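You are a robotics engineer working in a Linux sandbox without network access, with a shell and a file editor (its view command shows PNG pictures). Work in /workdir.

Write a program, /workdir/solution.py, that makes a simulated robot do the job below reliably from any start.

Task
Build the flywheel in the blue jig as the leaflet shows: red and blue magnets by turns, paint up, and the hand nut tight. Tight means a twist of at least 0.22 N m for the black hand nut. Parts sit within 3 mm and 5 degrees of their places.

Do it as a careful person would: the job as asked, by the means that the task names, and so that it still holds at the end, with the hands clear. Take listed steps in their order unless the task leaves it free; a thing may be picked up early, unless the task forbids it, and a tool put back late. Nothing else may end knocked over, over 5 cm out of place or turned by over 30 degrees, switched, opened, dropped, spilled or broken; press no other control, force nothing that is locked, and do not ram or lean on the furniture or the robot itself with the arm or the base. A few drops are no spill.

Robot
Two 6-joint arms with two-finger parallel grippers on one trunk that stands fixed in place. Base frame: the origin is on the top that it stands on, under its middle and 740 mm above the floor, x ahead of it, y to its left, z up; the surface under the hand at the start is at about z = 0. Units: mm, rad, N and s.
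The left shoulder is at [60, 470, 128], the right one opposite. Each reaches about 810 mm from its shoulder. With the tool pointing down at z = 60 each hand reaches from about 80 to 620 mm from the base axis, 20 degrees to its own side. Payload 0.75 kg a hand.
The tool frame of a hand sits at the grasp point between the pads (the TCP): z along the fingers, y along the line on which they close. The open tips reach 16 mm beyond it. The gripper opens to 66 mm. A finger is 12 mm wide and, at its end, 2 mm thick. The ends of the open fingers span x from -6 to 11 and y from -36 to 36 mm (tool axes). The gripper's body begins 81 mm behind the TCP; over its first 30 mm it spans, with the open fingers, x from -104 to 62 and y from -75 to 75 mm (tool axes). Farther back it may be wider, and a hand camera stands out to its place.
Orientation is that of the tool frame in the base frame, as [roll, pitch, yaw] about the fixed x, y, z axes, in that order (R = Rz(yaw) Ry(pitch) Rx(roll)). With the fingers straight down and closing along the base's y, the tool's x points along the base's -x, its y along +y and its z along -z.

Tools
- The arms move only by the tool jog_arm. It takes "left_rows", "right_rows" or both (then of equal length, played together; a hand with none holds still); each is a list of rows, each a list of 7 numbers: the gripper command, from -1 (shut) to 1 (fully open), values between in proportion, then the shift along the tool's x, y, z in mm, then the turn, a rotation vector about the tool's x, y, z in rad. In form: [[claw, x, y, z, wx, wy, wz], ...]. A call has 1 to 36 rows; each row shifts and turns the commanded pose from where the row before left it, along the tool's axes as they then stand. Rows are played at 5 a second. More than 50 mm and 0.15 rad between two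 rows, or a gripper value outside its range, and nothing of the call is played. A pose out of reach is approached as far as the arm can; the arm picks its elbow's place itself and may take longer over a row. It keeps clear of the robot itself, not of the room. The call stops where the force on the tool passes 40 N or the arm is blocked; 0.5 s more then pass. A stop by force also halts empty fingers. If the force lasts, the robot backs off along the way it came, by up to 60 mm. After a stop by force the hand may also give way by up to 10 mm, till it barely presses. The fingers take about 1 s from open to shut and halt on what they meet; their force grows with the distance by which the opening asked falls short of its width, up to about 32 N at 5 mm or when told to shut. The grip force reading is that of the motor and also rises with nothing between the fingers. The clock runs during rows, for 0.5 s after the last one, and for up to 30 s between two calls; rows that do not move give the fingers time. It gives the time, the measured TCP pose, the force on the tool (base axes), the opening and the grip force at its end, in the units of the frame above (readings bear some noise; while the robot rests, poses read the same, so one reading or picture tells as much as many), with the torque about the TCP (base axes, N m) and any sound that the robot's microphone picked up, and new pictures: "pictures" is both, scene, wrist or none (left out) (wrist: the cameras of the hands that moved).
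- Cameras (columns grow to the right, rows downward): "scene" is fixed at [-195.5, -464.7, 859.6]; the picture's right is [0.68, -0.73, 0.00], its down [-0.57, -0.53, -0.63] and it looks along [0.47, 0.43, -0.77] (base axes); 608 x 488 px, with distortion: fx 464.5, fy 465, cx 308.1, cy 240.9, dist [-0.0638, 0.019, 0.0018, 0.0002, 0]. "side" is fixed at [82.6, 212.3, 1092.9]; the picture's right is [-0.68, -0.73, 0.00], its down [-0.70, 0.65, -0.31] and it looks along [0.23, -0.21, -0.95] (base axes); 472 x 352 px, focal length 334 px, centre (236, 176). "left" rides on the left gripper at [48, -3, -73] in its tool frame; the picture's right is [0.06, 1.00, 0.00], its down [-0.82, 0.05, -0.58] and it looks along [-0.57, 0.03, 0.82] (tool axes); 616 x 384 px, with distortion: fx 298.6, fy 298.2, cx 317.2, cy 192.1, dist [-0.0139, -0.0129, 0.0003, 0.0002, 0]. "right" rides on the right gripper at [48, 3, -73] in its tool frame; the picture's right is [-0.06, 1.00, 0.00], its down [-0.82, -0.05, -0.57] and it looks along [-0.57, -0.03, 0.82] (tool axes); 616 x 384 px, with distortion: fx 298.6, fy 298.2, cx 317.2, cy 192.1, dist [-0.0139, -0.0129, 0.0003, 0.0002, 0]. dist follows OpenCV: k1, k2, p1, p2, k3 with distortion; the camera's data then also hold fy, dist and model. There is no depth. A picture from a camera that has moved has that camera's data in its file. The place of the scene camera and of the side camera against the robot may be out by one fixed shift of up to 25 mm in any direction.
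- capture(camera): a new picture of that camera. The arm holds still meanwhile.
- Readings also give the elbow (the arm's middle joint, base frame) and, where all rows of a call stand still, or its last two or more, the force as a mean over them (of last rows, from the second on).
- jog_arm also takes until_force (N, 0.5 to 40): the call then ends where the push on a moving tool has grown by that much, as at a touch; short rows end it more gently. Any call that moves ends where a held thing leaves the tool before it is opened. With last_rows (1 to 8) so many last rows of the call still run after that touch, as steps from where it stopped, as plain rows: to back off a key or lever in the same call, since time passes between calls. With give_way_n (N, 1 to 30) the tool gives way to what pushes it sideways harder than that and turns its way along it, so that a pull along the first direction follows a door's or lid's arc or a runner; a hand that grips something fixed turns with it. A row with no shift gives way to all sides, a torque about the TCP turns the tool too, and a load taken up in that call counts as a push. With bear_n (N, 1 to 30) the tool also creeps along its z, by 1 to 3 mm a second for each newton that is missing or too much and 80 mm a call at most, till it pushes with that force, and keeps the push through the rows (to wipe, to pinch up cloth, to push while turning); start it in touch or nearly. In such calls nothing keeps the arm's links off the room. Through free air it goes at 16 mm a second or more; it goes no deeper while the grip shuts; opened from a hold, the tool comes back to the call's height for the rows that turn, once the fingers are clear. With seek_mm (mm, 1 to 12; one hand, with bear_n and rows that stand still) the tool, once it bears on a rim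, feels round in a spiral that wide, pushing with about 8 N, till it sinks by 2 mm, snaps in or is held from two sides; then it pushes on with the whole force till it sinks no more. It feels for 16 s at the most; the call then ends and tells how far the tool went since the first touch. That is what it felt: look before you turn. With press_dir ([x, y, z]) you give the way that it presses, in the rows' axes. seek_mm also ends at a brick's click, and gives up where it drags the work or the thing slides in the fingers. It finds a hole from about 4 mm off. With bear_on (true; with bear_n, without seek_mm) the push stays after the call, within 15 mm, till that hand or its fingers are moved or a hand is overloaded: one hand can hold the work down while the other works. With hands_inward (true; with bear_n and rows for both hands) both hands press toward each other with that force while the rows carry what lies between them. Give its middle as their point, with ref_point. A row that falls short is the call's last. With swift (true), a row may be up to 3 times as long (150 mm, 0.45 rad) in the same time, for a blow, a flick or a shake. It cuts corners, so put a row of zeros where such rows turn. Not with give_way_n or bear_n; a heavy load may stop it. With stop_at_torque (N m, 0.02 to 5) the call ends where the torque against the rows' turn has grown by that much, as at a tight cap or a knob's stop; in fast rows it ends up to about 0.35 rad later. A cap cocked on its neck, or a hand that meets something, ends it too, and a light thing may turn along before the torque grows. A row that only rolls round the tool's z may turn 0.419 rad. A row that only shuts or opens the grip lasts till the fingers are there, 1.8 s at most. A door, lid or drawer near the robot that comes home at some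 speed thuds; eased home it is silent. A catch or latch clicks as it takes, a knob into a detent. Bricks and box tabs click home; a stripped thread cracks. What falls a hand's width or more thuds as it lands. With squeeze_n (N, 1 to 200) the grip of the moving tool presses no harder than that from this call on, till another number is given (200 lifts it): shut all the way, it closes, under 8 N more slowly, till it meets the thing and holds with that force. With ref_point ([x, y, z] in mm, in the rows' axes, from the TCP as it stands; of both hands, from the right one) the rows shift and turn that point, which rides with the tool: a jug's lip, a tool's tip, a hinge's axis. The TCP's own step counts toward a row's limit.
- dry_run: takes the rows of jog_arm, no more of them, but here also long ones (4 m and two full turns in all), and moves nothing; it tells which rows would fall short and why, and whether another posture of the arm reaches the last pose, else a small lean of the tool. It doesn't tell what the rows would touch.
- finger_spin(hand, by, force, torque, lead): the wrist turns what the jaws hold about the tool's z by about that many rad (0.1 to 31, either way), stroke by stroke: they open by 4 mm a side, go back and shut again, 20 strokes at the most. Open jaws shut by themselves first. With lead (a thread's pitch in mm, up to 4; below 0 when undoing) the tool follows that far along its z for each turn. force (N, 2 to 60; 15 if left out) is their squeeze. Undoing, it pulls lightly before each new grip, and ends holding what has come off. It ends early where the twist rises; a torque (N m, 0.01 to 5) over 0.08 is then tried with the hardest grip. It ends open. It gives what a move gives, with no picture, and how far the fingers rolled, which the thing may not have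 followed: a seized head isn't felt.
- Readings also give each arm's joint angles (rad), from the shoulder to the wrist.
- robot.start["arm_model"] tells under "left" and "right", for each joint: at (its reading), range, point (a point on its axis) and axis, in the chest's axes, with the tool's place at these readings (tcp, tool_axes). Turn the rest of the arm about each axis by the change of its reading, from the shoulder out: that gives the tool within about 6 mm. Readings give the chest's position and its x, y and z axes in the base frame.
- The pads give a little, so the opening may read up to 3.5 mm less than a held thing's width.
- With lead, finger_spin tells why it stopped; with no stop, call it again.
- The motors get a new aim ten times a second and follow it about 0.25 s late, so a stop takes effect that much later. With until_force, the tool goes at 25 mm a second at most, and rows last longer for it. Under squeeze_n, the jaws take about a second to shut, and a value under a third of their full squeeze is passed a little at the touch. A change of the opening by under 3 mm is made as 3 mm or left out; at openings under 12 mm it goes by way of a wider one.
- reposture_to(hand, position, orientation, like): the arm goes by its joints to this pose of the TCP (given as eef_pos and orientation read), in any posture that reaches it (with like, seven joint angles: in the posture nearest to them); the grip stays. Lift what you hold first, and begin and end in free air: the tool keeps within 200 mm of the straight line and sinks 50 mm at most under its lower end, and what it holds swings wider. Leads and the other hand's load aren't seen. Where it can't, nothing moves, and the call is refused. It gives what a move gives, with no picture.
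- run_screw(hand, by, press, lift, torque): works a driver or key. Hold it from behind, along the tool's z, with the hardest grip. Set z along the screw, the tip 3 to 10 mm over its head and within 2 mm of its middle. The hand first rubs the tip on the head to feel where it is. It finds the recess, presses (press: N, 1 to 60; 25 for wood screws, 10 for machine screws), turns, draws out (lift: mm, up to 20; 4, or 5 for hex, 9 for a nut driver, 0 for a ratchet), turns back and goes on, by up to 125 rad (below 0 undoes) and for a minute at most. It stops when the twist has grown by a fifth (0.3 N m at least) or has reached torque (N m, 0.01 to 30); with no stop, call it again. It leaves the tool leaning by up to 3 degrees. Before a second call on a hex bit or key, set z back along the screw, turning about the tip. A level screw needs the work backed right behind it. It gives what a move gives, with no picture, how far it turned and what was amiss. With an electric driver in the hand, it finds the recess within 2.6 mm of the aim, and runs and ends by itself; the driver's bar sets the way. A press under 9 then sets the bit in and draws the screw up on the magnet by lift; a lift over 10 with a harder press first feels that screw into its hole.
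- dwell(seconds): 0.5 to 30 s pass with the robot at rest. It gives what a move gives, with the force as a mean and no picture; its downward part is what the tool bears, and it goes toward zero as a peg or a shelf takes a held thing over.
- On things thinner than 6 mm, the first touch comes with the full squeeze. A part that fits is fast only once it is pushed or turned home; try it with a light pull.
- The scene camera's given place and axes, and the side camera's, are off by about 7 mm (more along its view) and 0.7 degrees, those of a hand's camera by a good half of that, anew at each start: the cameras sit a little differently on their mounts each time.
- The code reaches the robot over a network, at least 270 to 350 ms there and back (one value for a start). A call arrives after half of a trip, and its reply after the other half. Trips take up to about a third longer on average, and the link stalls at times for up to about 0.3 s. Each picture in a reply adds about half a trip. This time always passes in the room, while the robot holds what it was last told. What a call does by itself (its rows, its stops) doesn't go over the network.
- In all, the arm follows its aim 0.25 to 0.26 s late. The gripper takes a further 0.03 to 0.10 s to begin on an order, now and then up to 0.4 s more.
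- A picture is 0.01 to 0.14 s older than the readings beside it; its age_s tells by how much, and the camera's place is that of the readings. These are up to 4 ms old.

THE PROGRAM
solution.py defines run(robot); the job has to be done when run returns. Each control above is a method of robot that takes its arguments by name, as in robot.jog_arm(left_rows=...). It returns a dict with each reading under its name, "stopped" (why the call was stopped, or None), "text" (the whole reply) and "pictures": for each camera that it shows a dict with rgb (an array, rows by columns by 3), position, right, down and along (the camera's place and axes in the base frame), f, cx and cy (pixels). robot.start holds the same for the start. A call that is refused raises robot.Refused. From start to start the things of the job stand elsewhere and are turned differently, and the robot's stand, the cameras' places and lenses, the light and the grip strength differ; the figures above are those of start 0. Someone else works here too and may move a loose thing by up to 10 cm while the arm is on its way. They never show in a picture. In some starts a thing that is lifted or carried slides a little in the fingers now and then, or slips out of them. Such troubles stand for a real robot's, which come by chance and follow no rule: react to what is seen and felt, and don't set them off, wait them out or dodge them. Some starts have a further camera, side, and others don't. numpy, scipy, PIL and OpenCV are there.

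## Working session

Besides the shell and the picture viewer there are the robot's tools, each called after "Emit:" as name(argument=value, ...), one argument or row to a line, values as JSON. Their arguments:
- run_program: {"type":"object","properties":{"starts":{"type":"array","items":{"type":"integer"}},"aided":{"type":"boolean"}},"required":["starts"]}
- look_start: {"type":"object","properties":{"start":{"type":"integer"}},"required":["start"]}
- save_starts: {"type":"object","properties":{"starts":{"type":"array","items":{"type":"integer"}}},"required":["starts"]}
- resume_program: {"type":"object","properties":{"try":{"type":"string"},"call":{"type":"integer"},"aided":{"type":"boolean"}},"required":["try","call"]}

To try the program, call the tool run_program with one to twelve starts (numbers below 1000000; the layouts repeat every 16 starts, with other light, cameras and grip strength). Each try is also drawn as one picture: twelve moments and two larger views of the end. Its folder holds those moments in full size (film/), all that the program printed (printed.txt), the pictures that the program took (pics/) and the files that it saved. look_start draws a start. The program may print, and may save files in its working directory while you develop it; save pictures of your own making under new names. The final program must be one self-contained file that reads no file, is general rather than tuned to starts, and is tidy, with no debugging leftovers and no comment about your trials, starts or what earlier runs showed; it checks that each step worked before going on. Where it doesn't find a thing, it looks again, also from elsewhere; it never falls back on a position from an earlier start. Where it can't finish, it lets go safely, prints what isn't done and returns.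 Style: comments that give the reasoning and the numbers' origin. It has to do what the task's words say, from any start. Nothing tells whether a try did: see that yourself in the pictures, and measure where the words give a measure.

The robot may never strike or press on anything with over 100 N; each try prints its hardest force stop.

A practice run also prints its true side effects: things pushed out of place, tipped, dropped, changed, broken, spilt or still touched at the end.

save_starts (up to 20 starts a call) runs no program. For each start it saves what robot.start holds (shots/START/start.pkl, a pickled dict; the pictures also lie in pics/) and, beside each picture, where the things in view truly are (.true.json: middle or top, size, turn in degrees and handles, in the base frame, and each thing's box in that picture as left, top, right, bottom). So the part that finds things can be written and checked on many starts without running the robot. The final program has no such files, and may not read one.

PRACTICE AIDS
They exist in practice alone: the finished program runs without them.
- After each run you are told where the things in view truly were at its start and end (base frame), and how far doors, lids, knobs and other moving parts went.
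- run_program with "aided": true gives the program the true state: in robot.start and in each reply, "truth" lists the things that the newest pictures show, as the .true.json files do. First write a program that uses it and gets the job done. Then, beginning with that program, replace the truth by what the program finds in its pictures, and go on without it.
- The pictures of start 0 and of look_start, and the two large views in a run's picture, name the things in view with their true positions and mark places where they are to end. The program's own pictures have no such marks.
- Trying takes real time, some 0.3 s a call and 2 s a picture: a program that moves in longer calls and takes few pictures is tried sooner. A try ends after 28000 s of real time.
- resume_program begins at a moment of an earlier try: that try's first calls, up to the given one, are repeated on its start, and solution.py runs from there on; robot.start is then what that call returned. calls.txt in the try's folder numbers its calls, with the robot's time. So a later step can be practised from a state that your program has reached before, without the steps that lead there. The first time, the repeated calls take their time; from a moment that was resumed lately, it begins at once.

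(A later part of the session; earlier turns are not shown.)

```bash
cd /workdir; cat src/a_* src/b_*
```

```text
"""Builds the flywheel in the blue jig.

The arms are soft and their readings are degrees off, while the parts fit with
under half a millimetre of play. So everything is measured with the hand
cameras, by fitting edge models of the parts, and the same fits calibrate the
arms as the work goes on. Each part is found, looked at, gripped, measured in
the fingers, set in, and checked in its seat before the next is begun.

Units are mm and rad. A pose is a 4 x 4 matrix; most functions take stacks.
"""
from contextlib import contextmanager, suppress
from copy import copy
from dataclasses import dataclass
from functools import cached_property
from itertools import islice

import cv2
import numpy as np
from scipy.linalg import block_diag
from scipy.spatial.transform import Rotation

DEG = np.pi / 180
UP = np.array([0., 0., 1.])


# ---------------------------------------------------------------- geometry

def rot(axis, angle):
    """Turn about the x (0), y (1) or z (2) axis."""
    angle = np.asarray(angle, float)
    M = np.tile(np.eye(4), angle.shape + (1, 1))
    i, j = (axis + 1) % 3, (axis + 2) % 3
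    M[..., i, i] = M[..., j, j] = np.cos(angle)
    M[..., j, i] = np.sin(angle)
    M[..., i, j] = -M[..., j, i]
    return M


def shift(x=0., y=0., z=0.):
    p = np.stack(np.broadcast_arrays(x, y, z), -1)
    M = np.tile(np.eye(4), p.shape[:-1] + (1, 1))
    M[..., :3, 3] = p
    return M


def inverse(M):
    out = M.copy()
    out[..., :3, :3] = M[..., :3, :3].swapaxes(-1, -2)
    out[..., :3, 3:] = -out[..., :3, :3] @ M[..., :3, 3:]
    return out


def apply(M, points):
    """Points (3 or n x 3) carried by a pose or by each of a stack of poses."""
    points = np.asarray(points, float)
    if points.ndim == 1:
        return M[..., :3, :3] @ points + M[..., :3, 3]
    return points @ M[..., :3, :3].swapaxes(-1, -2) + M[..., None, :3, 3]


def norm(v):
    return np.linalg.norm(v, axis=-1)


def unit(v):
    return v / (norm(v)[..., None] + 1e-12)


def nudged(M, d, about=(0, 0, 0)):
    """M shifted by d[:3] and turned by d[3:], in outer axes, about its own point `about`."""
    out = np.eye(4)
    out[:3, :3] = Rotation.from_rotvec(d[3:]).as_matrix() @ M[:3, :3]
    out[:3, 3] = apply(M, about) + d[:3] - out[:3, :3] @ about
    return out


def difference(A, B, about=(0, 0, 0)):
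    """The nudge that takes A to B."""
    turn = Rotation.from_matrix(B[..., :3, :3] @ A[..., :3, :3].swapaxes(-1, -2))
    return np.concatenate([apply(B, about) - apply(A, about), turn.as_rotvec()], -1)


def tilt(M):
    return np.arccos(np.clip(M[..., 2, 2], -1, 1))


def heading(M):
    """Turn about the vertical of a pose that is roughly upright."""
    return np.arctan2(M[..., 1, 0] - M[..., 0, 1], M[..., 0, 0] + M[..., 1, 1])


def wrapped(angle, period=2 * np.pi):
    return (angle + period / 2) % period - period / 2


def spread(across, along, lean, turn):
    """Standard deviations of a pose: across and along z (mm), lean and turn about z (degrees)."""
    return np.array([across, across, along, lean * DEG, lean * DEG, turn * DEG], float)


def grid(*axes):
    return np.stack(np.meshgrid(*axes, indexing="ij"), -1).reshape(-1, len(axes))


def downward(yaw, pitch):
    """Tool turned fingers down; with yaw 0 its camera looks ahead, and pitch lifts the tips ahead."""
    return rot(2, yaw) @ rot(1, np.pi - np.asarray(pitch))


# -------------------------------------------------------------- kinematics
# Link lengths and joint ranges are those of robot.start["arm_model"].

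SIDE = {"left": 1, "right": -1}
SHOULDER = {hand: np.array([60., 470. * side, 128.]) for hand, side in SIDE.items()}
AXES = (2, 1, 1, 2, 1, 2)
LINKS = shift(*np.array([[0, 0, 0], [0, 0, 0], [59.55, 0, 300], [0, 0, 200], [0, 0, 100], [0, 0, 200]]).T)
UPPER_ARM, ELBOW_OFFSET = np.hypot(59.55, 300), np.arctan2(59.55, 300)
FOREARM, HAND_LENGTH = 300., 200.
# The wrist's pitch is kept positive and off its singularity, so that there is one posture per pose.
JOINT_LOW = np.array([-3.054, -1.815, ELBOW_OFFSET + .1, -1.9, .15, -3.054])
JOINT_HIGH = np.array([3.054, 1.222, 3.107, 1.9, 2.199, 3.054])


def joint_frames(hand, q):
    """The frame of each joint, from the shoulder out. The last is the tool's."""
    M, frames = shift(*SHOULDER[hand]), []
    for j in range(6):
        M = M @ LINKS[j] @ rot(AXES[j], q[..., j])
        frames.append(M)
    return np.stack(frames, -3)


def forward(hand, q):
    return joint_frames(hand, q)[..., 5, :, :]


def two_links(r, z):
    """Shoulder and elbow angles, elbow up, for a wrist r out and z up from the shoulder."""
    bend = np.arccos(np.clip((r * r + z * z - UPPER_ARM ** 2 - FOREARM ** 2) / (2 * UPPER_ARM * FOREARM), -1, 1))
    lead = np.arctan2(FOREARM * np.sin(bend), UPPER_ARM + FOREARM * np.cos(bend))
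    return np.arctan2(r, z) - lead - ELBOW_OFFSET, bend + ELBOW_OFFSET


def solve_joints(hand, M):
    wrist = M[..., :3, 3] - HAND_LENGTH * M[..., :3, 2] - SHOULDER[hand]
    q1 = np.arctan2(wrist[..., 1], wrist[..., 0])
    q2, q3 = two_links(norm(wrist[..., :2]), wrist[..., 2])
    W = rot(1, -q2 - q3) @ rot(2, -q1) @ M
    return np.stack([q1, q2, q3, np.arctan2(W[..., 1, 2], W[..., 0, 2]), tilt(W),
                     np.arctan2(W[..., 2, 1], -W[..., 2, 0])], -1)


def joint_margin(q):
    """How far the joints are from their limits; negative where the pose is out of reach."""
    return np.minimum(q - JOINT_LOW, JOINT_HIGH - q).min(-1)


def to_polar(q):
    """Joints as wrist bearing, radius and height plus three hand angles. Moves that are
    straight in these keep the hand upright and in reach, and never wind the wrist."""
    upper, fore = q[..., 1] + ELBOW_OFFSET, q[..., 1] + q[..., 2]
    return np.stack([q[..., 0], UPPER_ARM * np.sin(upper) + FOREARM * np.sin(fore),
                     UPPER_ARM * np.cos(upper) + FOREARM * np.cos(fore),
                     q[..., 3], fore + q[..., 4], q[..., 5]], -1)


def from_polar(c):
    q2, q3 = two_links(c[..., 1], c[..., 2])
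    return np.stack([c[..., 0], q2, q3, c[..., 3], c[..., 4] - q2 - q3, c[..., 5]], -1)


# Rough masses (kg) of such an arm's links, each with its joint and its middle in that joint's frame.
MASSES = ((1, (30, 0, 206), .8), (2, (0, 0, 105), .32), (3, (0, 0, 50), .41),
          (4, (0, 0, 40), .11), (5, (-15, 0, -115), .75))


def joint_axes(frames):
    return np.stack([frames[..., j, :3, AXES[j]] for j in range(6)], -2)


def jacobian(hand, q):
    """The tool's nudge for a turn of each joint."""
    frames = joint_frames(hand, q)
    axes = joint_axes(frames)
    return np.c_[np.cross(axes, frames[5, :3, 3] - frames[:, :3, 3]), axes].T


def weight_torques(hand, q, masses=MASSES):
    """What the arm's own weight, or a load, puts on each joint, in N m. Sag and friction grow with it."""
    frames = joint_frames(hand, q)
    axes, torques = joint_axes(frames), np.zeros(q.shape)
    for link, middle, mass in masses:
        lever = apply(frames[..., link, :, :], middle)[..., None, :] - frames[..., :3, 3]
        turning = lever[..., 0] * axes[..., 1] - lever[..., 1] * axes[..., 0]
        torques += 9.81e-3 * mass * turning * (np.arange(6) <= link)
    return torques


# ------------------------------------------------------------------ shapes
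# All sizes were measured by fitting these models to close-ups from several sides.
# A part's origin is the middle of its underside, as it sits in the flywheel.

ANY_RADIUS = (0, 0, -1e4, 1e4)


def tube(r0, r1, z0, z1, x=0., y=0., cuts=()):
    """A solid is up to six planes (normal, offset) and a ring (middle, inner and outer radius)."""
    return [(0, 0, -1, -z0), (0, 0, 1, z1), *cuts], (x, y, r0 or -1e4, r1)


def block(x0, x1, y0, y1, z0, z1, place=np.eye(4)):
    normals = np.vstack([-np.eye(3), np.eye(3)]) @ place[:3, :3].T
    return np.c_[normals, np.array([-x0, -y0, -z0, x1, y1, z1]) + normals @ place[:3, 3]], ANY_RADIUS


def arc(r, z, x=0., y=0., span=(0, 2 * np.pi), step=3.):
    """Edges are rows of a point and the edge's direction there."""
    n = max(3, round(r * (span[1] - span[0]) / step))
    a = span[0] + (span[1] - span[0]) * (np.arange(n) + .5) / n
    return np.c_[x + r * np.cos(a), y + r * np.sin(a), np.full(n, z), -np.sin(a), np.cos(a), np.zeros(n)]


def line(a, b, step=3.):
    a, b = np.array(a, float), np.array(b, float)
    n = max(2, round(norm(b - a) / step))
    return np.c_[a + np.outer((np.arange(n) + .5) / n, b - a), np.tile(unit(b - a), (n, 1))]


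def rectangle(x0, x1, y0, y1, z, step=4.):
    corners = [(x0, y0, z), (x1, y0, z), (x1, y1, z), (x0, y1, z)]
    return np.vstack([line(corners[i - 1], corners[i], step) for i in range(4)])


def carried(M, edges):
    return np.c_[apply(M, edges[:, :3]), edges[:, 3:] @ M[:3, :3].T]


def repeated(edges, n, first=0.):
    return np.vstack([carried(rot(2, first + 2 * np.pi * k / n), edges) for k in range(n)])


class Shape:
    """Solids (for hiding and for collisions), sharp edges, and spots of known colour on the surface. The
    outlines of barrels (r, z0, z1) depend on the eye; so do those of brims (r, z), where a barrel tapers off."""

    def __init__(self, solids, edges=(), barrels=(), spots=None, brims=()):
        self.planes = np.tile([0, 0, 1, 1e4], (len(solids), 6, 1))
        for planes, (given, _) in zip(self.planes, solids):
            planes[:len(given)] = np.array(given) / norm(np.array(given)[:, :3])[:, None]
        self.rings = np.array([ring for _, ring in solids], float)
        self.edges = np.vstack([np.zeros((0, 6)), *edges])
        self.barrels, self.brims = barrels, brims
        self.spots = {colour: np.array(points, float)[:, :3] for colour, points in (spots or {}).items()}
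        points = self.edges[:, :3] if len(self.edges) else np.zeros((1, 3))
        self.corners, self.middle = points, (points.min(0) + points.max(0)) / 2
        self.radius = norm(points - self.middle).max() if len(self.edges) else np.inf

    @cached_property
    def bound(self):
        """The radius of a ball about the middle that holds all of it."""
        return max(self.radius, norm(self.corners - self.middle).max())

    @cached_property
    def filled(self):
        """The same without its bores."""
        shape = copy(self)
        shape.rings = np.c_[self.rings[:, :2], np.full(len(self.rings), -1e4), self.rings[:, 3]]
        return shape

    def marked(self, edges):
        """The same with these edges alone."""
        shape = copy(self)
        shape.edges, shape.barrels, shape.spots = edges, (), {}
        return shape

    def outline(self, eye):
        edges = [self.edges]
        for r, z0, z1 in self.barrels:
            half = np.arccos(min(r / (norm(eye[:2]) + 1e-9), 1))
            if half > .3:
                side = line((r, 0, z0), (r, 0, z1), max(1.2, r / 12))
                edges += [carried(rot(2, np.arctan2(eye[1], eye[0]) + a), side) for a in (-half, half)]
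        if norm(eye[:2]) < .7 * eye[2]:
            edges += [arc(r, z, step=1) for r, z in self.brims]
        return np.vstack(edges)

    def distance(self, points):
        """Lower bound on the distance to the shape; negative inside it."""
        flat = points.reshape(-1, 3)
        best = np.full(len(flat), np.inf)
        for planes, (x, y, r0, r1) in zip(self.planes, self.rings):
            d = (planes[:, :3] @ flat.T - planes[:, 3:]).max(0)
            r = np.hypot(flat[:, 0] - x, flat[:, 1] - y)
            best = np.minimum(best, np.maximum(d, np.maximum(r - r1, r0 - r)))
        return best.reshape(points.shape[:-1])

    def hides(self, points, eye, skin=.12):
        """Whether the shape, less a skin so that it spares its own edges, lies between point and eye."""
        rays = eye - points
        room = self.planes[..., 3:] - skin - self.planes[..., :3] @ points.T
        rate = self.planes[..., :3] @ rays.T + 1e-9
        t = room / rate
        enter = np.maximum(np.where(rate < 0, t, 0).max(1), 0)
        leave = np.minimum(np.where(rate > 0, t, 1).min(1), 1)
        start = points[:, :2] - self.rings[:, None, :2]
        a, b, c = (rays[:, :2] ** 2).sum(-1) + 1e-9, (start * rays[:, :2]).sum(-1), (start ** 2).sum(-1)
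        first, last, least = (np.sqrt(abs(a * t * t + 2 * b * t + c))
                              for t in (enter, leave, np.clip(-b / a, enter, leave)))
        return ((enter < leave) & (least < self.rings[:, 3:] - skin)
                & (np.maximum(first, last) > self.rings[:, 2:3] + skin)).any(0)


def rivet_holes(r, z):
    return repeated(arc(r, z, 27, step=1.8), 6, 30 * DEG)


PLATE_TOP, DISC_TOP, SHAFT_TOP, STUD_TOP = 14., 30., 57., 86.5
JIG = Shape(
    [block(-80, 80, -80, 80, 0, PLATE_TOP), tube(0, 59.1, 0, DISC_TOP), tube(0, 12.8, 0, DISC_TOP + 3),
     tube(0, 8.5, 0, SHAFT_TOP - 2), tube(0, 4, 0, STUD_TOP - 1), tube(0, 3, 0, STUD_TOP),
     block(-11.2, 0, -2, 2, 0, DISC_TOP + 21)],
    [rectangle(-79.9, 79.9, -79.9, 79.9, PLATE_TOP, 6), arc(59.1, DISC_TOP, step=4), rivet_holes(3.8, DISC_TOP),
     arc(3, STUD_TOP, step=1.5)],
    [(4, SHAFT_TOP + 3, STUD_TOP - 2)],
    spots={"blue": np.vstack([rectangle(-72, 72, -72, 72, PLATE_TOP, 24), repeated(arc(78, PLATE_TOP, span=(.6, 1), step=10), 4)])})
JIG.corners = np.vstack([JIG.corners, grid([-80, 80], [-80, 80], [0]), (0, 0, STUD_TOP)])

PIN_HOLES = repeated(arc(2.45, 4, 39.2, step=1), 2)
CUP = Shape(
    [tube(52.2, 55.5, 0, 32), tube(53.6, 55, 0, 34), tube(13.4, 55.5, 0, 4)],
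    [arc(55.3, 33.3, step=5), arc(53.4, 34, step=7), arc(55.3, .5, step=9), arc(13.4, 4), rivet_holes(3.4, 4), PIN_HOLES],
    [(55.5, 3, 31)], {"brass": np.vstack([arc(20, 4, step=12), arc(46, 4, step=20), arc(55.5, 17, step=20)])})

KEYWAY = np.vstack([line((-8.8, y, 24), (-11.7, y, 24), .7) for y in (-2.4, 2.4)] + [line((-11.7, -2.2, 24), (-11.7, 2.2, 24), .7)])
HUB = Shape(
    [tube(8.83, 36, 0, 5), tube(8.83, 15.45, 0, 24)],
    [arc(36.2, 5, step=4), arc(36.2, 0, step=5), rivet_holes(3.3, 5), arc(15.45, 24),
     arc(8.83, 24, span=(-2.85, 2.85), step=2), KEYWAY],
    [(15.45, 8, 23)], {"grey": np.vstack([arc(33, 5, step=14), arc(13.5, 24, step=10)])})

RIVET = Shape(
    [tube(0, 5.5, 17.5, 21.3), tube(0, 4.9, 17.5, 22), tube(0, 3, 4, 18), tube(0, 1.7, 0, 18)],
    [arc(4.9, 22, step=1.1), arc(5.5, 17.5, step=1.5), arc(1.7, 0, step=2)],
    [(5.5, 17.7, 21), (3, 4, 17.5)], brims=[(3, 4)])

# The cage's ribs have a roof each, whose ridge is level with the rim. One solid makes two opposite ribs.
RIB = np.vstack([line((45.5, 0, 26), (51.4, 0, 26), 2)] + [line((51.4, s, 21.5), (51.4, y, z), step)
                                                          for s in (-2.4, 2.4) for y, z, step in ((s, 3, 4), (0, 26, 2))])
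RIB_FACES = np.array([(0, s, rise, top) for s in (-1, 1) for rise, top in ((0, 2.4), (.53, 13.8))])
CAGE = Shape(
    [tube(42.6, 44.6, 0, 25), tube(43, 44, 0, 26), tube(42.6, 51.4, 0, 1.2)]
    + [tube(43, 51.4, 0, 26, cuts=RIB_FACES @ rot(2, (22.5 + 45 * k) * DEG)) for k in range(4)],
    [arc(51.4, 1.2, step=5), arc(44.1, 26, step=4), arc(42.9, 26, step=4), arc(42.6, 0, step=5), repeated(RIB, 8, 22.5 * DEG)],
    spots={"green": np.vstack([arc(42.6, 13, step=16), arc(43.6, 26, step=16), repeated(arc(44.6, 13, span=(-.2, .2)), 8),
                               repeated(line((47, 0, 26), (50, 0, 26)), 8, 22.5 * DEG)])})

# A magnet is an arc of the ring that the eight make; its origin is the arc's middle and x points outward.
POCKET_RADIUS, MAGNET_ANGLE = 48.4, 18.55 * DEG


def magnet_shape(colour):
    a, x = MAGNET_ANGLE, -POCKET_RADIUS
    inner, outer = POCKET_RADIUS - 3, POCKET_RADIUS + 3
    edges = [arc(r, z, x, span=(-a, a), step=2.5) for r in (inner, outer) for z in (0, 11, 24)]
    spots = {colour: [arc(POCKET_RADIUS, 24, x, span=(-.9 * a, .9 * a), step=4)], "black": []}
    for name, z in ((colour, 20), (colour, 15), ("black", 7), ("black", 3)):
        spots[name] += [arc(r, z, x, span=(-.9 * a, .9 * a), step=6) for r in (inner, outer)]
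    spots["black"].append(arc(POCKET_RADIUS, 0, x, span=(-.9 * a, .9 * a), step=4))
    for end in (-a, a):
        face = [line((inner, 0, z), (outer, 0, z), 2) for z in (0, 11, 24)]
        face += [line((r, 0, 0), (r, 0, 24), 2.5) for r in (inner, outer)]
        edges.append(carried(shift(x) @ rot(2, end), np.vstack(face)))
    ends = [(-np.sin(a), s * np.cos(a), 0, POCKET_RADIUS * np.sin(a)) for s in (-1, 1)]
    return Shape([tube(inner, outer, 0, 24, x, cuts=ends)], edges, spots={c: np.vstack(p) for c, p in spots.items()})


LINER = Shape(
    [tube(40, 42, 0, 15), tube(40.4, 47.5, 14.5, 16)],
    [arc(47.5, 15.6, step=4), arc(40.4, 16, step=4), arc(40, 0, step=5), arc(41.6, 0, step=5)], [(42, 3, 13)])

BAR_END = np.arcsin(12 / 50.5)
BAR = Shape(
    [tube(4.4, 50.5, 0, 12, cuts=[(0, -1, 0, 12), (0, 1, 0, 12)])],
    [arc(4.4, z, step=1.5) for z in (0, 12)]
    + [repeated(np.vstack([line((-49, 12, z), (49, 12, z), 4), arc(50.5, z, span=(-BAR_END, BAR_END), step=2)]), 2)
       for z in (0, 12)],
    spots={"orange": np.vstack([rectangle(-45, 45, -8, 8, z, 12) for z in (0, 12)] + [rectangle(-49, 49, -12, 12, 6, 12)])})

# The nut's knob is a disc with six lobes, the first along x, over a brass boss.
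NUT_RADIUS = 18.3
NUT = Shape(
    [tube(4.3, 15, 8, 22), tube(4, 8.5, 0, 9)]
    + [block(10, NUT_RADIUS - .3, -4, 4, 8, 22, rot(2, 60 * k * DEG)) for k in range(6)],
    [arc(4.3, 22, step=2), arc(8.5, 0)]
    + [repeated(arc(NUT_RADIUS, z, span=(-13 * DEG, 13 * DEG), step=1.8), 6) for z in (8, 22)]
    + [repeated(arc(6.55, z, 21.55, span=(130 * DEG, 230 * DEG), step=2), 6, 30 * DEG) for z in (8, 22)],
    spots={"black": np.vstack([arc(8, 22, step=8), arc(13, 22, step=8), arc(13, 8, step=8),
                               repeated(line((NUT_RADIUS, 0, 11), (NUT_RADIUS, 0, 19), 4), 6)])})


def rack_shape(half_x, half_y, openings):
    """A tray with a flange at each end that is screwed down in its corners."""
    ends, top = half_x + 17.7, RACK_TOP
    shape = Shape([block(-half_x, half_x, -half_y, half_y, 0, top), block(-ends, ends, -half_y, half_y, 0, FLANGE_TOP)],
                  [rectangle(-half_x, half_x, -half_y, half_y, top, 6), rectangle(-ends, ends, -half_y, half_y, FLANGE_TOP, 8),
                   *openings])
    shape.screws = np.c_[grid([9.5 - ends, ends - 9.5], [9 - half_y, half_y - 9]), np.full(4, FLANGE_TOP + 1)]
    return shape


RACK_TOP, FLANGE_TOP = 14., 5.
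SLOTS, SOCKETS = grid([-63, -21, 21, 63], [-28, 28]), grid([-40, 0, 40], [-18, 18])
MAGNET_RACK = rack_shape(75, 52, [rectangle(x - 4.5, x + 4.5, y - 17.1, y + 17.1, RACK_TOP, 5) for x, y in SLOTS])
RIVET_RACK = rack_shape(52.1, 30, [arc(3.2, RACK_TOP, x, y, step=1.8) for x, y in SOCKETS])


def leaflet_shape(lean=30 * DEG, half=210., height=310.):
    """The board on its wedge; the origin is the middle of its foot, x points away from the reader.
    Its marks are the frame, the panels' lines and the dark blue jigs in the last two panels."""
    board = rot(1, lean)

    def strokes(*corners):
        return carried(board, np.vstack([line((0, *a), (0, *b), 7) for a, b in zip(corners, corners[1:])]))

    edges = [strokes((half, 185), (half, 0), (-half, 0), (-half, 185)), strokes((-5.4, 36), (-68.7, 13.4), (-96.5, 60)),
             strokes((-118, 11.4), (-186.7, 11.4), (-186.7, 80), (-118, 80), (-118, 11.4))]
    edges += [strokes((y, 7), (y, 181)) for y in (-101, 0, 101)] + [strokes((-202, z), (202, z)) for z in (94, 181)]
    blue = np.vstack([grid([0], [-124, -181], [18, 31, 60, 74]), [(0, -20, 37), (0, -64, 22), (0, -78, 41), (0, -88, 57)]])
    wedge = [(0, 0, -1, 0), (0, 0, 1, height * np.cos(lean)), (1, 0, 0, 190), (0, 1, 0, half), (0, -1, 0, half),
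             (-np.cos(lean), 0, np.sin(lean), 0)]
    shape = Shape([(wedge, ANY_RADIUS)], edges, spots={"blue": apply(board, blue)})
    shape.corners = np.vstack([apply(board, grid([0], [-half, half], [0, height])), grid([190], [-half, half], [0])])
    return shape


LEAFLET = leaflet_shape()

# Fingers, in the tool frame: where the pads end, and how the faces slope back from there.
TIP, PAD_NEAR, PAD_FAR, TIP_THICKNESS = 14.6, 9.1, -.9, 1.63
NEAR_SLOPE, FAR_SLOPE, OUTER_SLOPE, INNER_SLOPE = .197, .36, .457, .1
PAD_MIDDLE = (PAD_NEAR + PAD_FAR) / 2
FULL_OPENING = 66.


def finger_point(opening, side, near, outer, back):
    """A point `back` mm from the tip; `near` (the camera's side) and `outer` run from 0 to 1 across the blade."""
    x = near * (PAD_NEAR + NEAR_SLOPE * back) + (1 - near) * (PAD_FAR - FAR_SLOPE * back)
    y = outer * (TIP_THICKNESS + OUTER_SLOPE * back) + (1 - outer) * INNER_SLOPE * back
    return np.stack([x, side * (opening / 2 - .12 + y), TIP - back], -1)


def finger_shape(opening):
    solids, edges, y = [], [], opening / 2 - .12
    for s in (-1, 1):
        solids.append(([(0, 0, 1, TIP), (0, 0, -1, 66), (1, 0, NEAR_SLOPE, PAD_NEAR + NEAR_SLOPE * TIP),
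                        (-1, 0, FAR_SLOPE, FAR_SLOPE * TIP - PAD_FAR), (0, -s, -INNER_SLOPE, -y - INNER_SLOPE * TIP),
                        (0, s, OUTER_SLOPE, y + TIP_THICKNESS + OUTER_SLOPE * TIP)], ANY_RADIUS))
        solids.append(block(-40, 27.5, *sorted((s * (y + 5), s * (y + 60))), -66, -36))  # the finger's root
        edges += [line(finger_point(opening, s, 0, 0, 0), finger_point(opening, s, 1, 0, 0), 1),
                  line(finger_point(opening, s, 0, 0, 0), finger_point(opening, s, 0, 0, 45), 2),
                  line(finger_point(opening, s, 1, 1, 0), finger_point(opening, s, 1, 1, 35), 2)]
    return Shape(solids, edges)


def finger_hulls(opening):
    """Corners of convex bodies round what the camera sees of the fingers: a blade and a root each."""
    for side in (-1, 1):
        yield finger_point(opening, side, *grid([0, 1], [0, 1], [0, 66]).T)
        yield np.vstack([grid([-30, 27.5], side * (opening / 2 + np.array([8, 60])), [-55, -36]),
                         [finger_point(opening, side, near, 1, 28) for near in (0, 1)]])


def hand_points(opening):
    """Points all over the hand, for collisions. The body's size is that of the robot's description."""
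    backs = [0, 2.5, 5, 8, 12, 16, 21, 27, 34, 42, 52, 66]
    blades = finger_point(opening, *grid([-1, 1], [0, .33, .67, 1], [0, 1], backs).T)
    roots = grid([-40, -18, 5, 27.5], np.outer([-1, 1], opening / 2 + np.array([6, 24, 42])).ravel(), [-36, -58])
    body = grid(np.linspace(-104, 62, 8), np.linspace(-75, 75, 7), [-81, -115])
    housings = np.vstack([grid([-135, -80], [-25, 25], [-112, -150]), grid([35, 66], [-22, 22], [-62])])
    wrist = grid([-45, 0, 45], [-45, 0, 45], [-160, -200, -240])
    return np.vstack([blades, roots, body, housings, wrist])
```

```bash
cd /workdir; cat src/c_* src/d_*
```

```text
# ------------------------------------------------------------------ vision

DIRECTIONS = 8
# Hue (degrees: middle, half width), least saturation, and brightness (least, most) relative to the table.
COLOURS = {"red": (0, 11, .5, .15, 9), "orange": (22, 11, .6, .2, 9), "brass": (47, 14, .35, .2, 9),
           "green": (140, 30, .3, .12, 9), "blue": (218, 22, .27, .14, 9),
           "cream": (58, 25, .1, .6, 1.5), "black": (0, 360, -1, -1, .33), "grey": (0, 360, -1, .08, .72)}
# How far (px) from the model an edge is looked for, round by round.
FINE, COARSE = (2.5, 2, 1.5, 1.2, 1, .8, .8), (6, 5, 4, 3, 2.5, 2, 1.5, 1.2, 1, .8, .8)


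def sample(image, uv):
    """The image's values at pixel positions of any shape, interpolated; 0 outside it."""
    flat = uv.reshape(-1, 2).astype(np.float32)
    rows = np.vstack([flat, np.zeros((256 - len(flat) % 256, 2), np.float32)]).reshape(-1, 256, 2)
    values = cv2.remap(image, rows, None, cv2.INTER_LINEAR).reshape(rows.shape[0] * 256, -1)
    return values[:len(flat)].reshape(uv.shape[:-1] + image.shape[2:])


def step_up(value, at, width):
    return np.clip((value - at) / width + .5, 0, 1)


class Picture:
    """One picture with its lens, and what is worked out from it. `pose` is the camera's, and
    `free` marks the pixels that the fingers don't cover."""

    def __init__(self, data):
        self.rgb = data["rgb"]
        self.focal = np.array([data["f"], data.get("fy", data["f"])], float)
        self.centre = np.array([data["cx"], data["cy"]], float)
        self.lens = np.array(data.get("dist", np.zeros(5)), float)
        self.pose = shift(*data["position"])
        self.pose[:3, :3] = Rotation.from_matrix(np.array([data["right"], data["down"], data["along"]]).T).as_matrix()
        self.free = np.ones(self.rgb.shape[:2], np.uint8)
        self.maps = {}

    def forget(self):
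        """Drops what is quickly worked out again, to save memory."""
        self.maps = {}
        for name in ("gradients", "hsv"):
            self.__dict__.pop(name, None)

    def pixels(self, points):
        """Where points given in the camera's frame show."""
        x = points[..., :2] / np.maximum(points[..., 2:], 1)
        r2, k = np.minimum((x * x).sum(-1, keepdims=True), 2.5), self.lens
        x = x * (1 + k[0] * r2 + k[1] * r2 * r2) + 2 * x[..., :1] * x[..., 1:] * k[[2, 3]] + (r2 + 2 * x * x) * k[[3, 2]]
        return x * self.focal + self.centre

    def project(self, points):
        return self.pixels(apply(inverse(self.pose), points))

    def rays(self, uv):
        """Lines of sight in the camera's frame, scaled to depth 1."""
        x = ((np.asarray(uv, float) - self.centre) / self.focal).reshape(-1, 1, 2)
        x = cv2.undistortPoints(x, np.eye(3), self.lens).reshape(np.shape(uv))
        return np.concatenate([x, np.ones(x.shape[:-1] + (1,))], -1)

    def ground(self, uv, z):
        """Where the lines of sight through these pixels meet the height z."""
        rays = self.rays(uv) @ self.pose[:3, :3].T
        return self.pose[:3, 3] + rays * (z - self.pose[2, 3]) / np.minimum(rays[..., 2:], -1e-3)

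    def inside(self, uv, border=3):
        return ((uv > border) & (uv < np.array(self.rgb.shape[1::-1]) - 1 - border)).all(-1)

    def sees(self, points):
        uv = self.project(points)
        return self.inside(uv) & (sample(self.free, uv) > 0)

    def cover(self, corners, mask=None, grow=2):
        """Clears the mask (by default `free`) over the convex body with these corners, given in the camera's frame."""
        corners = corners[corners[:, 2] > 8]
        if len(corners) > 2:
            hull = cv2.convexHull(np.clip(self.pixels(corners), -5e3, 5e3).round().astype(np.int32))
            cv2.fillConvexPoly(self.free if mask is None else mask, hull, 0)
            cv2.polylines(self.free if mask is None else mask, [hull], True, 0, 2 * grow + 1)

    @cached_property
    def gradients(self):
        """Colour gradients (x, y) at a fine and a coarse scale. Shadows and stains are as steep
        at both, true edges only at the fine one."""
        image = self.rgb.astype(np.float32)
        blurred = [cv2.GaussianBlur(image, (0, 0), sigma) for sigma in (.6, 2.5)]
        return [[cv2.Sobel(b, -1, dx, 1 - dx, scale=1 / 8) for dx in (1, 0)] for b in blurred]

    @cached_property
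    def faintest(self):
        """The gradient that counts as half an edge: a little over the grain of this camera."""
        grain = np.median(abs(self.gradients[0][0][::4, ::4] - self.gradients[1][0][::4, ::4]))
        return max(.7, 2.2 * grain)

    @cached_property
    def edge_maps(self):
        """For each direction of the normal, how surely (0 to 255) a sharp edge runs within a pixel."""
        strengths = []
        x, y = np.meshgrid(np.arange(-3., 4), np.arange(-3., 4))
        mean = np.full((1, 3), 1 / 3)
        for a in np.arange(DIRECTIONS) * np.pi / DIRECTIONS:
            c, s = np.cos(a), np.sin(a)
            along = np.exp(-(x * c + y * s) ** 2 / .4 - (y * c - x * s) ** 2 / 4).astype(np.float32)
            fine, coarse = (cv2.addWeighted(gx, c, gy, s, 0) for gx, gy in self.gradients)
            fine = cv2.filter2D(fine, -1, along / along.sum())
            strengths.append([cv2.sqrt(cv2.transform(g * g, mean)) for g in (fine, coarse)])
        strongest = np.max([fine for fine, _ in strengths], 0) + 1e-3
        maps = []
        for fine, coarse in strengths:
            sharp = np.maximum(fine - coarse, 0) ** 2
            aligned = np.square(np.square(np.square(fine / strongest)))
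            sure = 255 * aligned * sharp / (sharp + self.faintest ** 2)
            maps.append(cv2.GaussianBlur(cv2.dilate(sure, np.ones((3, 3))) * .6 + sure * .4, (0, 0), .6).astype(np.uint8))
        return np.array(maps)

    @cached_property
    def hsv(self):
        """Hue, saturation and brightness, with the table (the common pale colour) taken as white."""
        some = self.rgb[::6, ::6][self.free[::6, ::6] > 0].astype(np.float32)
        level = some.max(1)
        pale = some[(some.min(1) > .7 * level) & (level >= np.median(level))]
        white = np.median(pale, 0) if len(pale) > 30 else np.full(3, 170)
        return cv2.cvtColor(cv2.blur(self.rgb, (3, 3)).astype(np.float32) / white.astype(np.float32), cv2.COLOR_RGB2HSV)

    def colour(self, name):
        """How surely (0 to 255) each pixel has that colour."""
        if name not in self.maps:
            middle, half, least, darkest, brightest = COLOURS[name]
            hue, saturation, value = cv2.split(self.hsv)
            sure = (step_up(-abs(wrapped(hue - middle, 360)), -half, 8) * step_up(saturation, least, .15)
                    * step_up(value, darkest, .08) * step_up(-value, -brightest, .15))
            if least < 0:  # the neutral tones; the colour of very dark pixels is mostly grain
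                sure *= step_up(-saturation * value, -.13, .08)
            self.maps[name] = (255 * sure).astype(np.uint8)
        return self.maps[name]


class Sighting:
    """A rigid group of shapes in one picture.

    `camera` is the camera's pose in the frame in which poses are given (the table's, or the tool's
    for a held part). `members` are (shape, pose in the group) and `screens` (shape, pose) are things
    that may hide them. For a held part the fingers are among the screens, as some of it is in front."""

    def __init__(self, picture, camera, members, screens=(), held=False):
        self.picture, self.to_camera, self.eye = picture, inverse(camera), camera[:3, 3]
        self.members = [(members, np.eye(4))] if isinstance(members, Shape) else members
        self.screens, self.held = screens, held
        self.middle = apply(self.members[0][1], self.members[0][0].middle)
        self.radius = self.members[0][0].radius

    def unhidden(self, pose, points):
        """Which of these points of the group show."""
        world = apply(pose, points)
        shown = np.ones(len(points), bool)
        for shape, place in [(s, pose @ p) for s, p in self.members] + list(self.screens):
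            back = inverse(place)
            shown &= ~shape.hides(apply(back, world), apply(back, self.eye))
        return shown

    def edges(self, pose):
        eye = apply(inverse(pose), self.eye)
        edges = np.vstack([carried(p, s.outline(apply(inverse(p), eye))) for s, p in self.members])
        end_on = abs((unit(eye - edges[:, :3]) * edges[:, 3:]).sum(1)) > .97
        return edges[self.unhidden(pose, edges[:, :3]) & ~end_on]

    def spots(self, pose):
        found = []
        for shape, place in self.members:
            for colour, points in shape.spots.items():
                points = apply(place, points)
                found.append((colour, points[self.unhidden(pose, points)]))
        return found

    def drawn(self, pose, edges):
        """Pixel positions and normals of edges."""
        M = self.to_camera @ pose
        uv = self.picture.pixels(apply(M, edges[:, :3]))
        along = unit(self.picture.pixels(apply(M, edges[:, :3] + .1 * edges[:, 3:])) - uv)
        return uv, along[:, ::-1] * (-1, 1)

    def usable(self, uv):
        return self.picture.inside(uv) & (self.held | (sample(self.picture.free, uv) > 0))

    def slide(self, pose, reach):
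        """Slides the group's image by up to `reach` mm. Returns the best likeness (0 to 1) and the pose for it."""
        picture, M = self.picture, self.to_camera @ pose
        middle = apply(M, self.middle)
        r = int(np.clip(reach * picture.focal[0] / max(middle[2], 30), 1, 90))
        stride = 1 + r // 24
        uv, normals = self.drawn(pose, self.edges(pose))
        bins = np.round(np.arctan2(normals[:, 1], normals[:, 0]) * DIRECTIONS / np.pi).astype(int) % DIRECTIONS
        edge_terms = [(picture.edge_maps[k], uv[bins == k]) for k in range(DIRECTIONS)]
        colour_terms = [(picture.colour(c), picture.pixels(apply(M, p))) for c, p in self.spots(pose)]
        likeness = self.mean_of(edge_terms, r, stride)
        if colour_terms:
            likeness = likeness * (.25 + .75 * self.mean_of(colour_terms, r, stride))
        row, column = np.unravel_index(likeness.argmax(), likeness.shape)
        ray = picture.rays(picture.pixels(middle) + stride * np.array([column, row]) - r)
        # A held part keeps its distance from the camera, a resting one its height.
        level = UP if self.held else self.to_camera[:3, 2]
        move = ray * (middle @ level) / (ray @ level + 1e-9) - middle
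        return likeness.max(), shift(*self.to_camera[:3, :3].T @ move) @ pose

    def mean_of(self, terms, r, stride):
        """For each shift, the mean of the maps under their points. A point that can't be seen counts
        as a little against, so that a mere corner that happens to fit doesn't win."""
        height, width = self.picture.free.shape
        steps = np.arange(-r, r + 1, stride)
        (total, seen), count = np.zeros((2, len(steps), len(steps))), 0
        for image, uv in terms:
            count += len(uv)
            if len(uv):
                u, v = (np.clip(uv[:, i], -999, 1999).round().astype(int)[:, None] + steps for i in (0, 1))
                ok = ((v >= 2) & (v < height - 2))[:, :, None] & ((u >= 2) & (u < width - 2))[:, None, :]
                index = np.clip(v, 0, height - 1)[:, :, None] * width + np.clip(u, 0, width - 1)[:, None, :]
                if not self.held:
                    ok &= self.picture.free.take(index) > 0
                total += (image.take(index) * ok).sum(0) / 255
                seen += ok.sum(0)
        return total / (.75 * seen + .25 * count + 1)

    def search(self, poses, reach, keep=1):
        """The likeliest of the poses, each slid into place, as (likeness, pose), best first.
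        The look of a thing changes as it slides, so the better ones are drawn anew and slid again."""
        found = sorted((self.slide(pose, reach) for pose in poses), key=lambda f: -f[0])
        if reach > 4:
            found = sorted((self.slide(pose, 3) for _, pose in found[:max(keep, 8)]), key=lambda f: -f[0])
        return found[:keep]

    def match(self, uv, normals, tolerance):
        """For each model point, the way along its normal to the likeliest edge, and its weight (0 to 1)."""
        steps = np.arange(-1, 1.01, 1 / round(5 * max(tolerance, 1))) * 2.5 * max(tolerance, 1)
        at = uv[:, None] + normals[:, None] * steps[:, None]
        along = normals[:, None, ::-1] * (-1.2, 1.2)

        def slope(gradient, points):
            return sample(gradient[0], points) * normals[:, None, :1] + sample(gradient[1], points) * normals[:, None, 1:]

        fine = norm(sum(slope(self.picture.gradients[0], at + k * along) for k in (-1, 0, 1))) / 3 ** 1.5
        coarse = norm(slope(self.picture.gradients[1], at)) / 3 ** .5
        before, peak, after = fine[:, :-2], fine[:, 1:-1], fine[:, 2:]
        between = np.clip(.5 * (before - after) / np.minimum(before - 2 * peak + after, -1e-6), -1, 1)
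        offsets = steps[1:-1] + between * (steps[1] - steps[0])
        sharp = np.maximum(peak - coarse[:, 1:-1], 0) ** 2
        weights = ((peak >= before) & (peak > after)) * np.exp(-.5 * (offsets / tolerance) ** 2)
        weights *= sharp / (sharp + (1.5 * self.picture.faintest) ** 2)
        best = np.arange(len(uv)), weights.argmax(1)
        return offsets[best], weights[best]

    def refine(self, pose, sigma, prior=None, tolerances=FINE):
        """Fits the edges, starting at `pose`, while `sigma` holds the group near `prior`."""
        prior = pose if prior is None else prior
        fit, edges = Fit(pose), None
        for i, tolerance in enumerate(tolerances):
            if i % 3 == 0:
                edges = self.edges(pose)
                shown = len(edges)
                edges = edges[self.usable(self.drawn(pose, edges)[0])]
            if len(edges) < 8:
                return Fit(pose)
            uv, normals = self.drawn(pose, edges)
            offsets, weights = self.match(uv, normals, tolerance)
            points = apply(pose, edges[:, :3])
            moved = self.picture.pixels(apply(self.to_camera, points + .01 * np.eye(3)[:, None]))
            by_shift = ((moved - uv) * normals).sum(-1).T / .01
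            J = np.c_[by_shift, np.cross(points - apply(pose, self.middle), by_shift)]
            # Neighbouring points share their errors, so each counts as good to no better than the tolerance.
            weighted = J.T * weights / tolerance ** 2
            information, pull = weighted @ J, weighted @ offsets
            step = np.linalg.solve(information + np.diag(sigma ** -2.),
                                   pull + difference(pose, prior, self.middle) / sigma ** 2)
            pose = nudged(pose, step, self.middle)
            fit = Fit(pose, weights, len(edges) / shown, information, pull - information @ step)
        return fit

    def best(self, poses, reach, sigma, keep=3):
        """The fit that the picture supports best, from the likeliest of these poses."""
        fits = [self.refine(pose, sigma, tolerances=COARSE[3:]) for _, pose in self.search(poses, reach, keep)]
        fit = max(fits, key=lambda f: f.evidence)
        fit.likeness = self.slide(fit.pose, .1)[0]
        return fit


class Fit:
    """A fitted pose; the share of the edges in view that were found (`support`), and the share of the
    edges that were in view (`seen`). `information` and `pull` keep what the picture alone says."""

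    def __init__(self, pose, weights=np.zeros(1), seen=0., information=None, pull=None):
        self.pose, self.support, self.seen = pose, weights.mean(), seen
        self.evidence = (weights - .3).sum()  # an edge at a wrong place finds a weight of about 0.3
        self.information, self.pull, self.likeness = information, pull, 0.

    @property
    def mark(self):
        return self.likeness * self.support


# ------------------------------------------------------------- calibration

class Calibration:
    """The arms' true geometry and the places of the fixed things, from all fits so far.

    Each arm has an offset in every joint, a sag in the three that bear weight, a nudge of its
    camera and a shift of its base. Each fixed thing has x, y and a turn."""

    OFFSETS, SAGS, CAMERA, BASE, SIZE = slice(0, 6), slice(6, 9), slice(9, 15), slice(15, 18), 18
    SAGGING = [1, 2, 4]
    # How large these may be: the tool is a few degrees off, mostly in the wrist; sags are per N m.
    SPREAD = np.r_[.015, .01, .012, .045, .03, .045, .0015, .004, .008, np.full(3, 5), np.full(3, .4 * DEG), 4, 4, 1]
    # What the model leaves unexplained in the place of a camera.
    LEFTOVER = spread(.5, .5, .15, .15)

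    def __init__(self, mounts):
        self.nominal = mounts
        self.first = {hand: i * self.SIZE for i, hand in enumerate(mounts)}
        self.values, self.spreads = np.zeros(2 * self.SIZE), np.tile(self.SPREAD, 2)
        self.means = self.values.copy()
        self.covariance = np.diag(self.spreads ** 2)
        self.records = []

    def arm(self, hand):
        return self.values[self.first[hand]:][:self.SIZE]

    def mount(self, hand):
        return nudged(self.nominal[hand], self.arm(hand)[self.CAMERA])

    def errors(self, hand, q):
        """True less read joint angles."""
        errors = np.zeros(q.shape) + self.arm(hand)[self.OFFSETS]
        errors[..., self.SAGGING] += self.arm(hand)[self.SAGS] * weight_torques(hand, q)[..., self.SAGGING]
        return errors

    def frames(self, hand, q):
        return shift(*self.arm(hand)[self.BASE]) @ joint_frames(hand, q + self.errors(hand, q))

    def tool(self, hand, q):
        """Where the tool truly is when the joints read q."""
        return self.frames(hand, q)[..., 5, :, :]

    def joints(self, hand, tool):
        """What the joints read when the tool truly is there."""
        q = solve_joints(hand, shift(*-self.arm(hand)[self.BASE]) @ tool)
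        return q - self.errors(hand, q - self.errors(hand, q))

    def add_place(self, name, pose):
        self.first[name] = len(self.values)
        guess = [pose[0, 3], pose[1, 3], heading(pose)]
        self.values, self.means = np.r_[self.values, guess], np.r_[self.means, guess]
        self.spreads = np.r_[self.spreads, 25, 25, 3 * DEG]
        self.covariance = block_diag(self.covariance, np.diag(self.spreads[-3:] ** 2))

    def fix(self, name):
        """Keeps a thing where it now is, so that later fits can't shift the frame that all else is noted in."""
        i = self.first[name] + np.arange(3)
        self.means[i], self.spreads[i] = self.values[i], (.01, .01, 1e-4)
        self.solve()

    def place(self, name):
        x, y, turn = self.values[self.first[name]:][:3]
        return shift(x, y) @ rot(2, turn)

    def add_fingers(self, hand, sighting, fit):
        """The fingers show where the camera sits on the tool. Their model is good to about 0.2 mm."""
        self.record(hand, None, sighting, fit, np.eye(4), np.diag(spread(.2, .2, .3, .3) ** 2))

    def add(self, hand, q, sighting, fit, truth):
        """`truth` is the name of a fixed thing, or the pose of a loose one of which only
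        the height and the lean are known."""
        lever, ray = np.eye(6), apply(fit.pose, sighting.middle) - sighting.eye
        lever[:3, 3:] = np.cross(ray, np.eye(3))
        noise = lever @ np.diag(self.LEFTOVER ** 2) @ lever.T
        # Blur and shade make a thing look some 0.4 px larger or smaller, and so nearer or farther.
        noise[:3, :3] += np.outer(ray, ray) * (.4 * norm(ray) / sighting.picture.focal[0] / sighting.radius) ** 2
        if not isinstance(truth, str):
            noise += np.diag(spread(100, .2, .1, 60) ** 2)
        self.record(hand, q, sighting, fit, truth, noise)

    def record(self, hand, q, sighting, fit, truth, noise):
        softened = np.linalg.inv(np.eye(6) + fit.information @ noise)
        information = softened @ fit.information
        aim = np.linalg.solve(information + 1e-6 * np.eye(6), softened @ fit.pull)
        self.records.append((hand, q, sighting.to_camera @ fit.pose, sighting.middle, truth, information, aim))

    def effects(self, hand, q, point, name=None):
        """The camera's pose, and how each value moves something seen at `point` (in the camera's
        frame) against the fixed thing of that name. With q None, all is in the tool's frame."""
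        effects = np.zeros((len(self.values), 6))
        J, frames = effects[self.first[hand]:][:self.SIZE], None if q is None else self.frames(hand, q)
        tool = np.eye(4) if q is None else frames[5]
        camera = tool @ self.mount(hand)
        point, axes = apply(camera, point), tool[:3, :3].T
        J[self.CAMERA] = np.block([[axes, np.zeros((3, 3))], [np.cross(axes, point - camera[:3, 3]), axes]])
        if q is not None:
            axes = joint_axes(frames)
            J[self.OFFSETS] = np.c_[np.cross(axes, point - frames[:, :3, 3]), axes]
            J[self.SAGS] = J[self.SAGGING] * weight_torques(hand, q)[self.SAGGING, None]
            J[self.BASE, :3] = np.eye(3)
        if name:
            effects[self.first[name] + np.arange(3), [0, 1, 5]] = -1
        return camera, effects.T

    def solve(self, rounds=1):
        """Gauss-Newton steps in which records that disagree with the rest count for less."""
        for _ in range(rounds):
            H = np.diag(self.spreads ** -2.)
            g = H @ (self.means - self.values)
            for hand, q, seen, middle, truth, information, aim in self.records:
                name = truth if isinstance(truth, str) else None
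                camera, J = self.effects(hand, q, apply(seen, middle), name)
                miss = difference(camera @ seen, self.place(name) if name else truth, middle) - aim
                doubt = J @ self.covariance @ J.T
                surprise = miss @ np.linalg.solve(np.eye(6) + information @ doubt, information @ miss)
                weighted = J.T @ information / (1 + surprise / 20)
                H += weighted @ J
                g += weighted @ miss
            self.covariance = np.linalg.inv(H)
            self.values = self.values + self.covariance @ g

    def doubt(self, hand, q, point, name=None):
        """Standard deviations of the pose of something seen at `point` in the camera's frame."""
        J = self.effects(hand, q, point, name)[1]
        return np.sqrt(np.diag(J @ self.covariance @ J.T))
```

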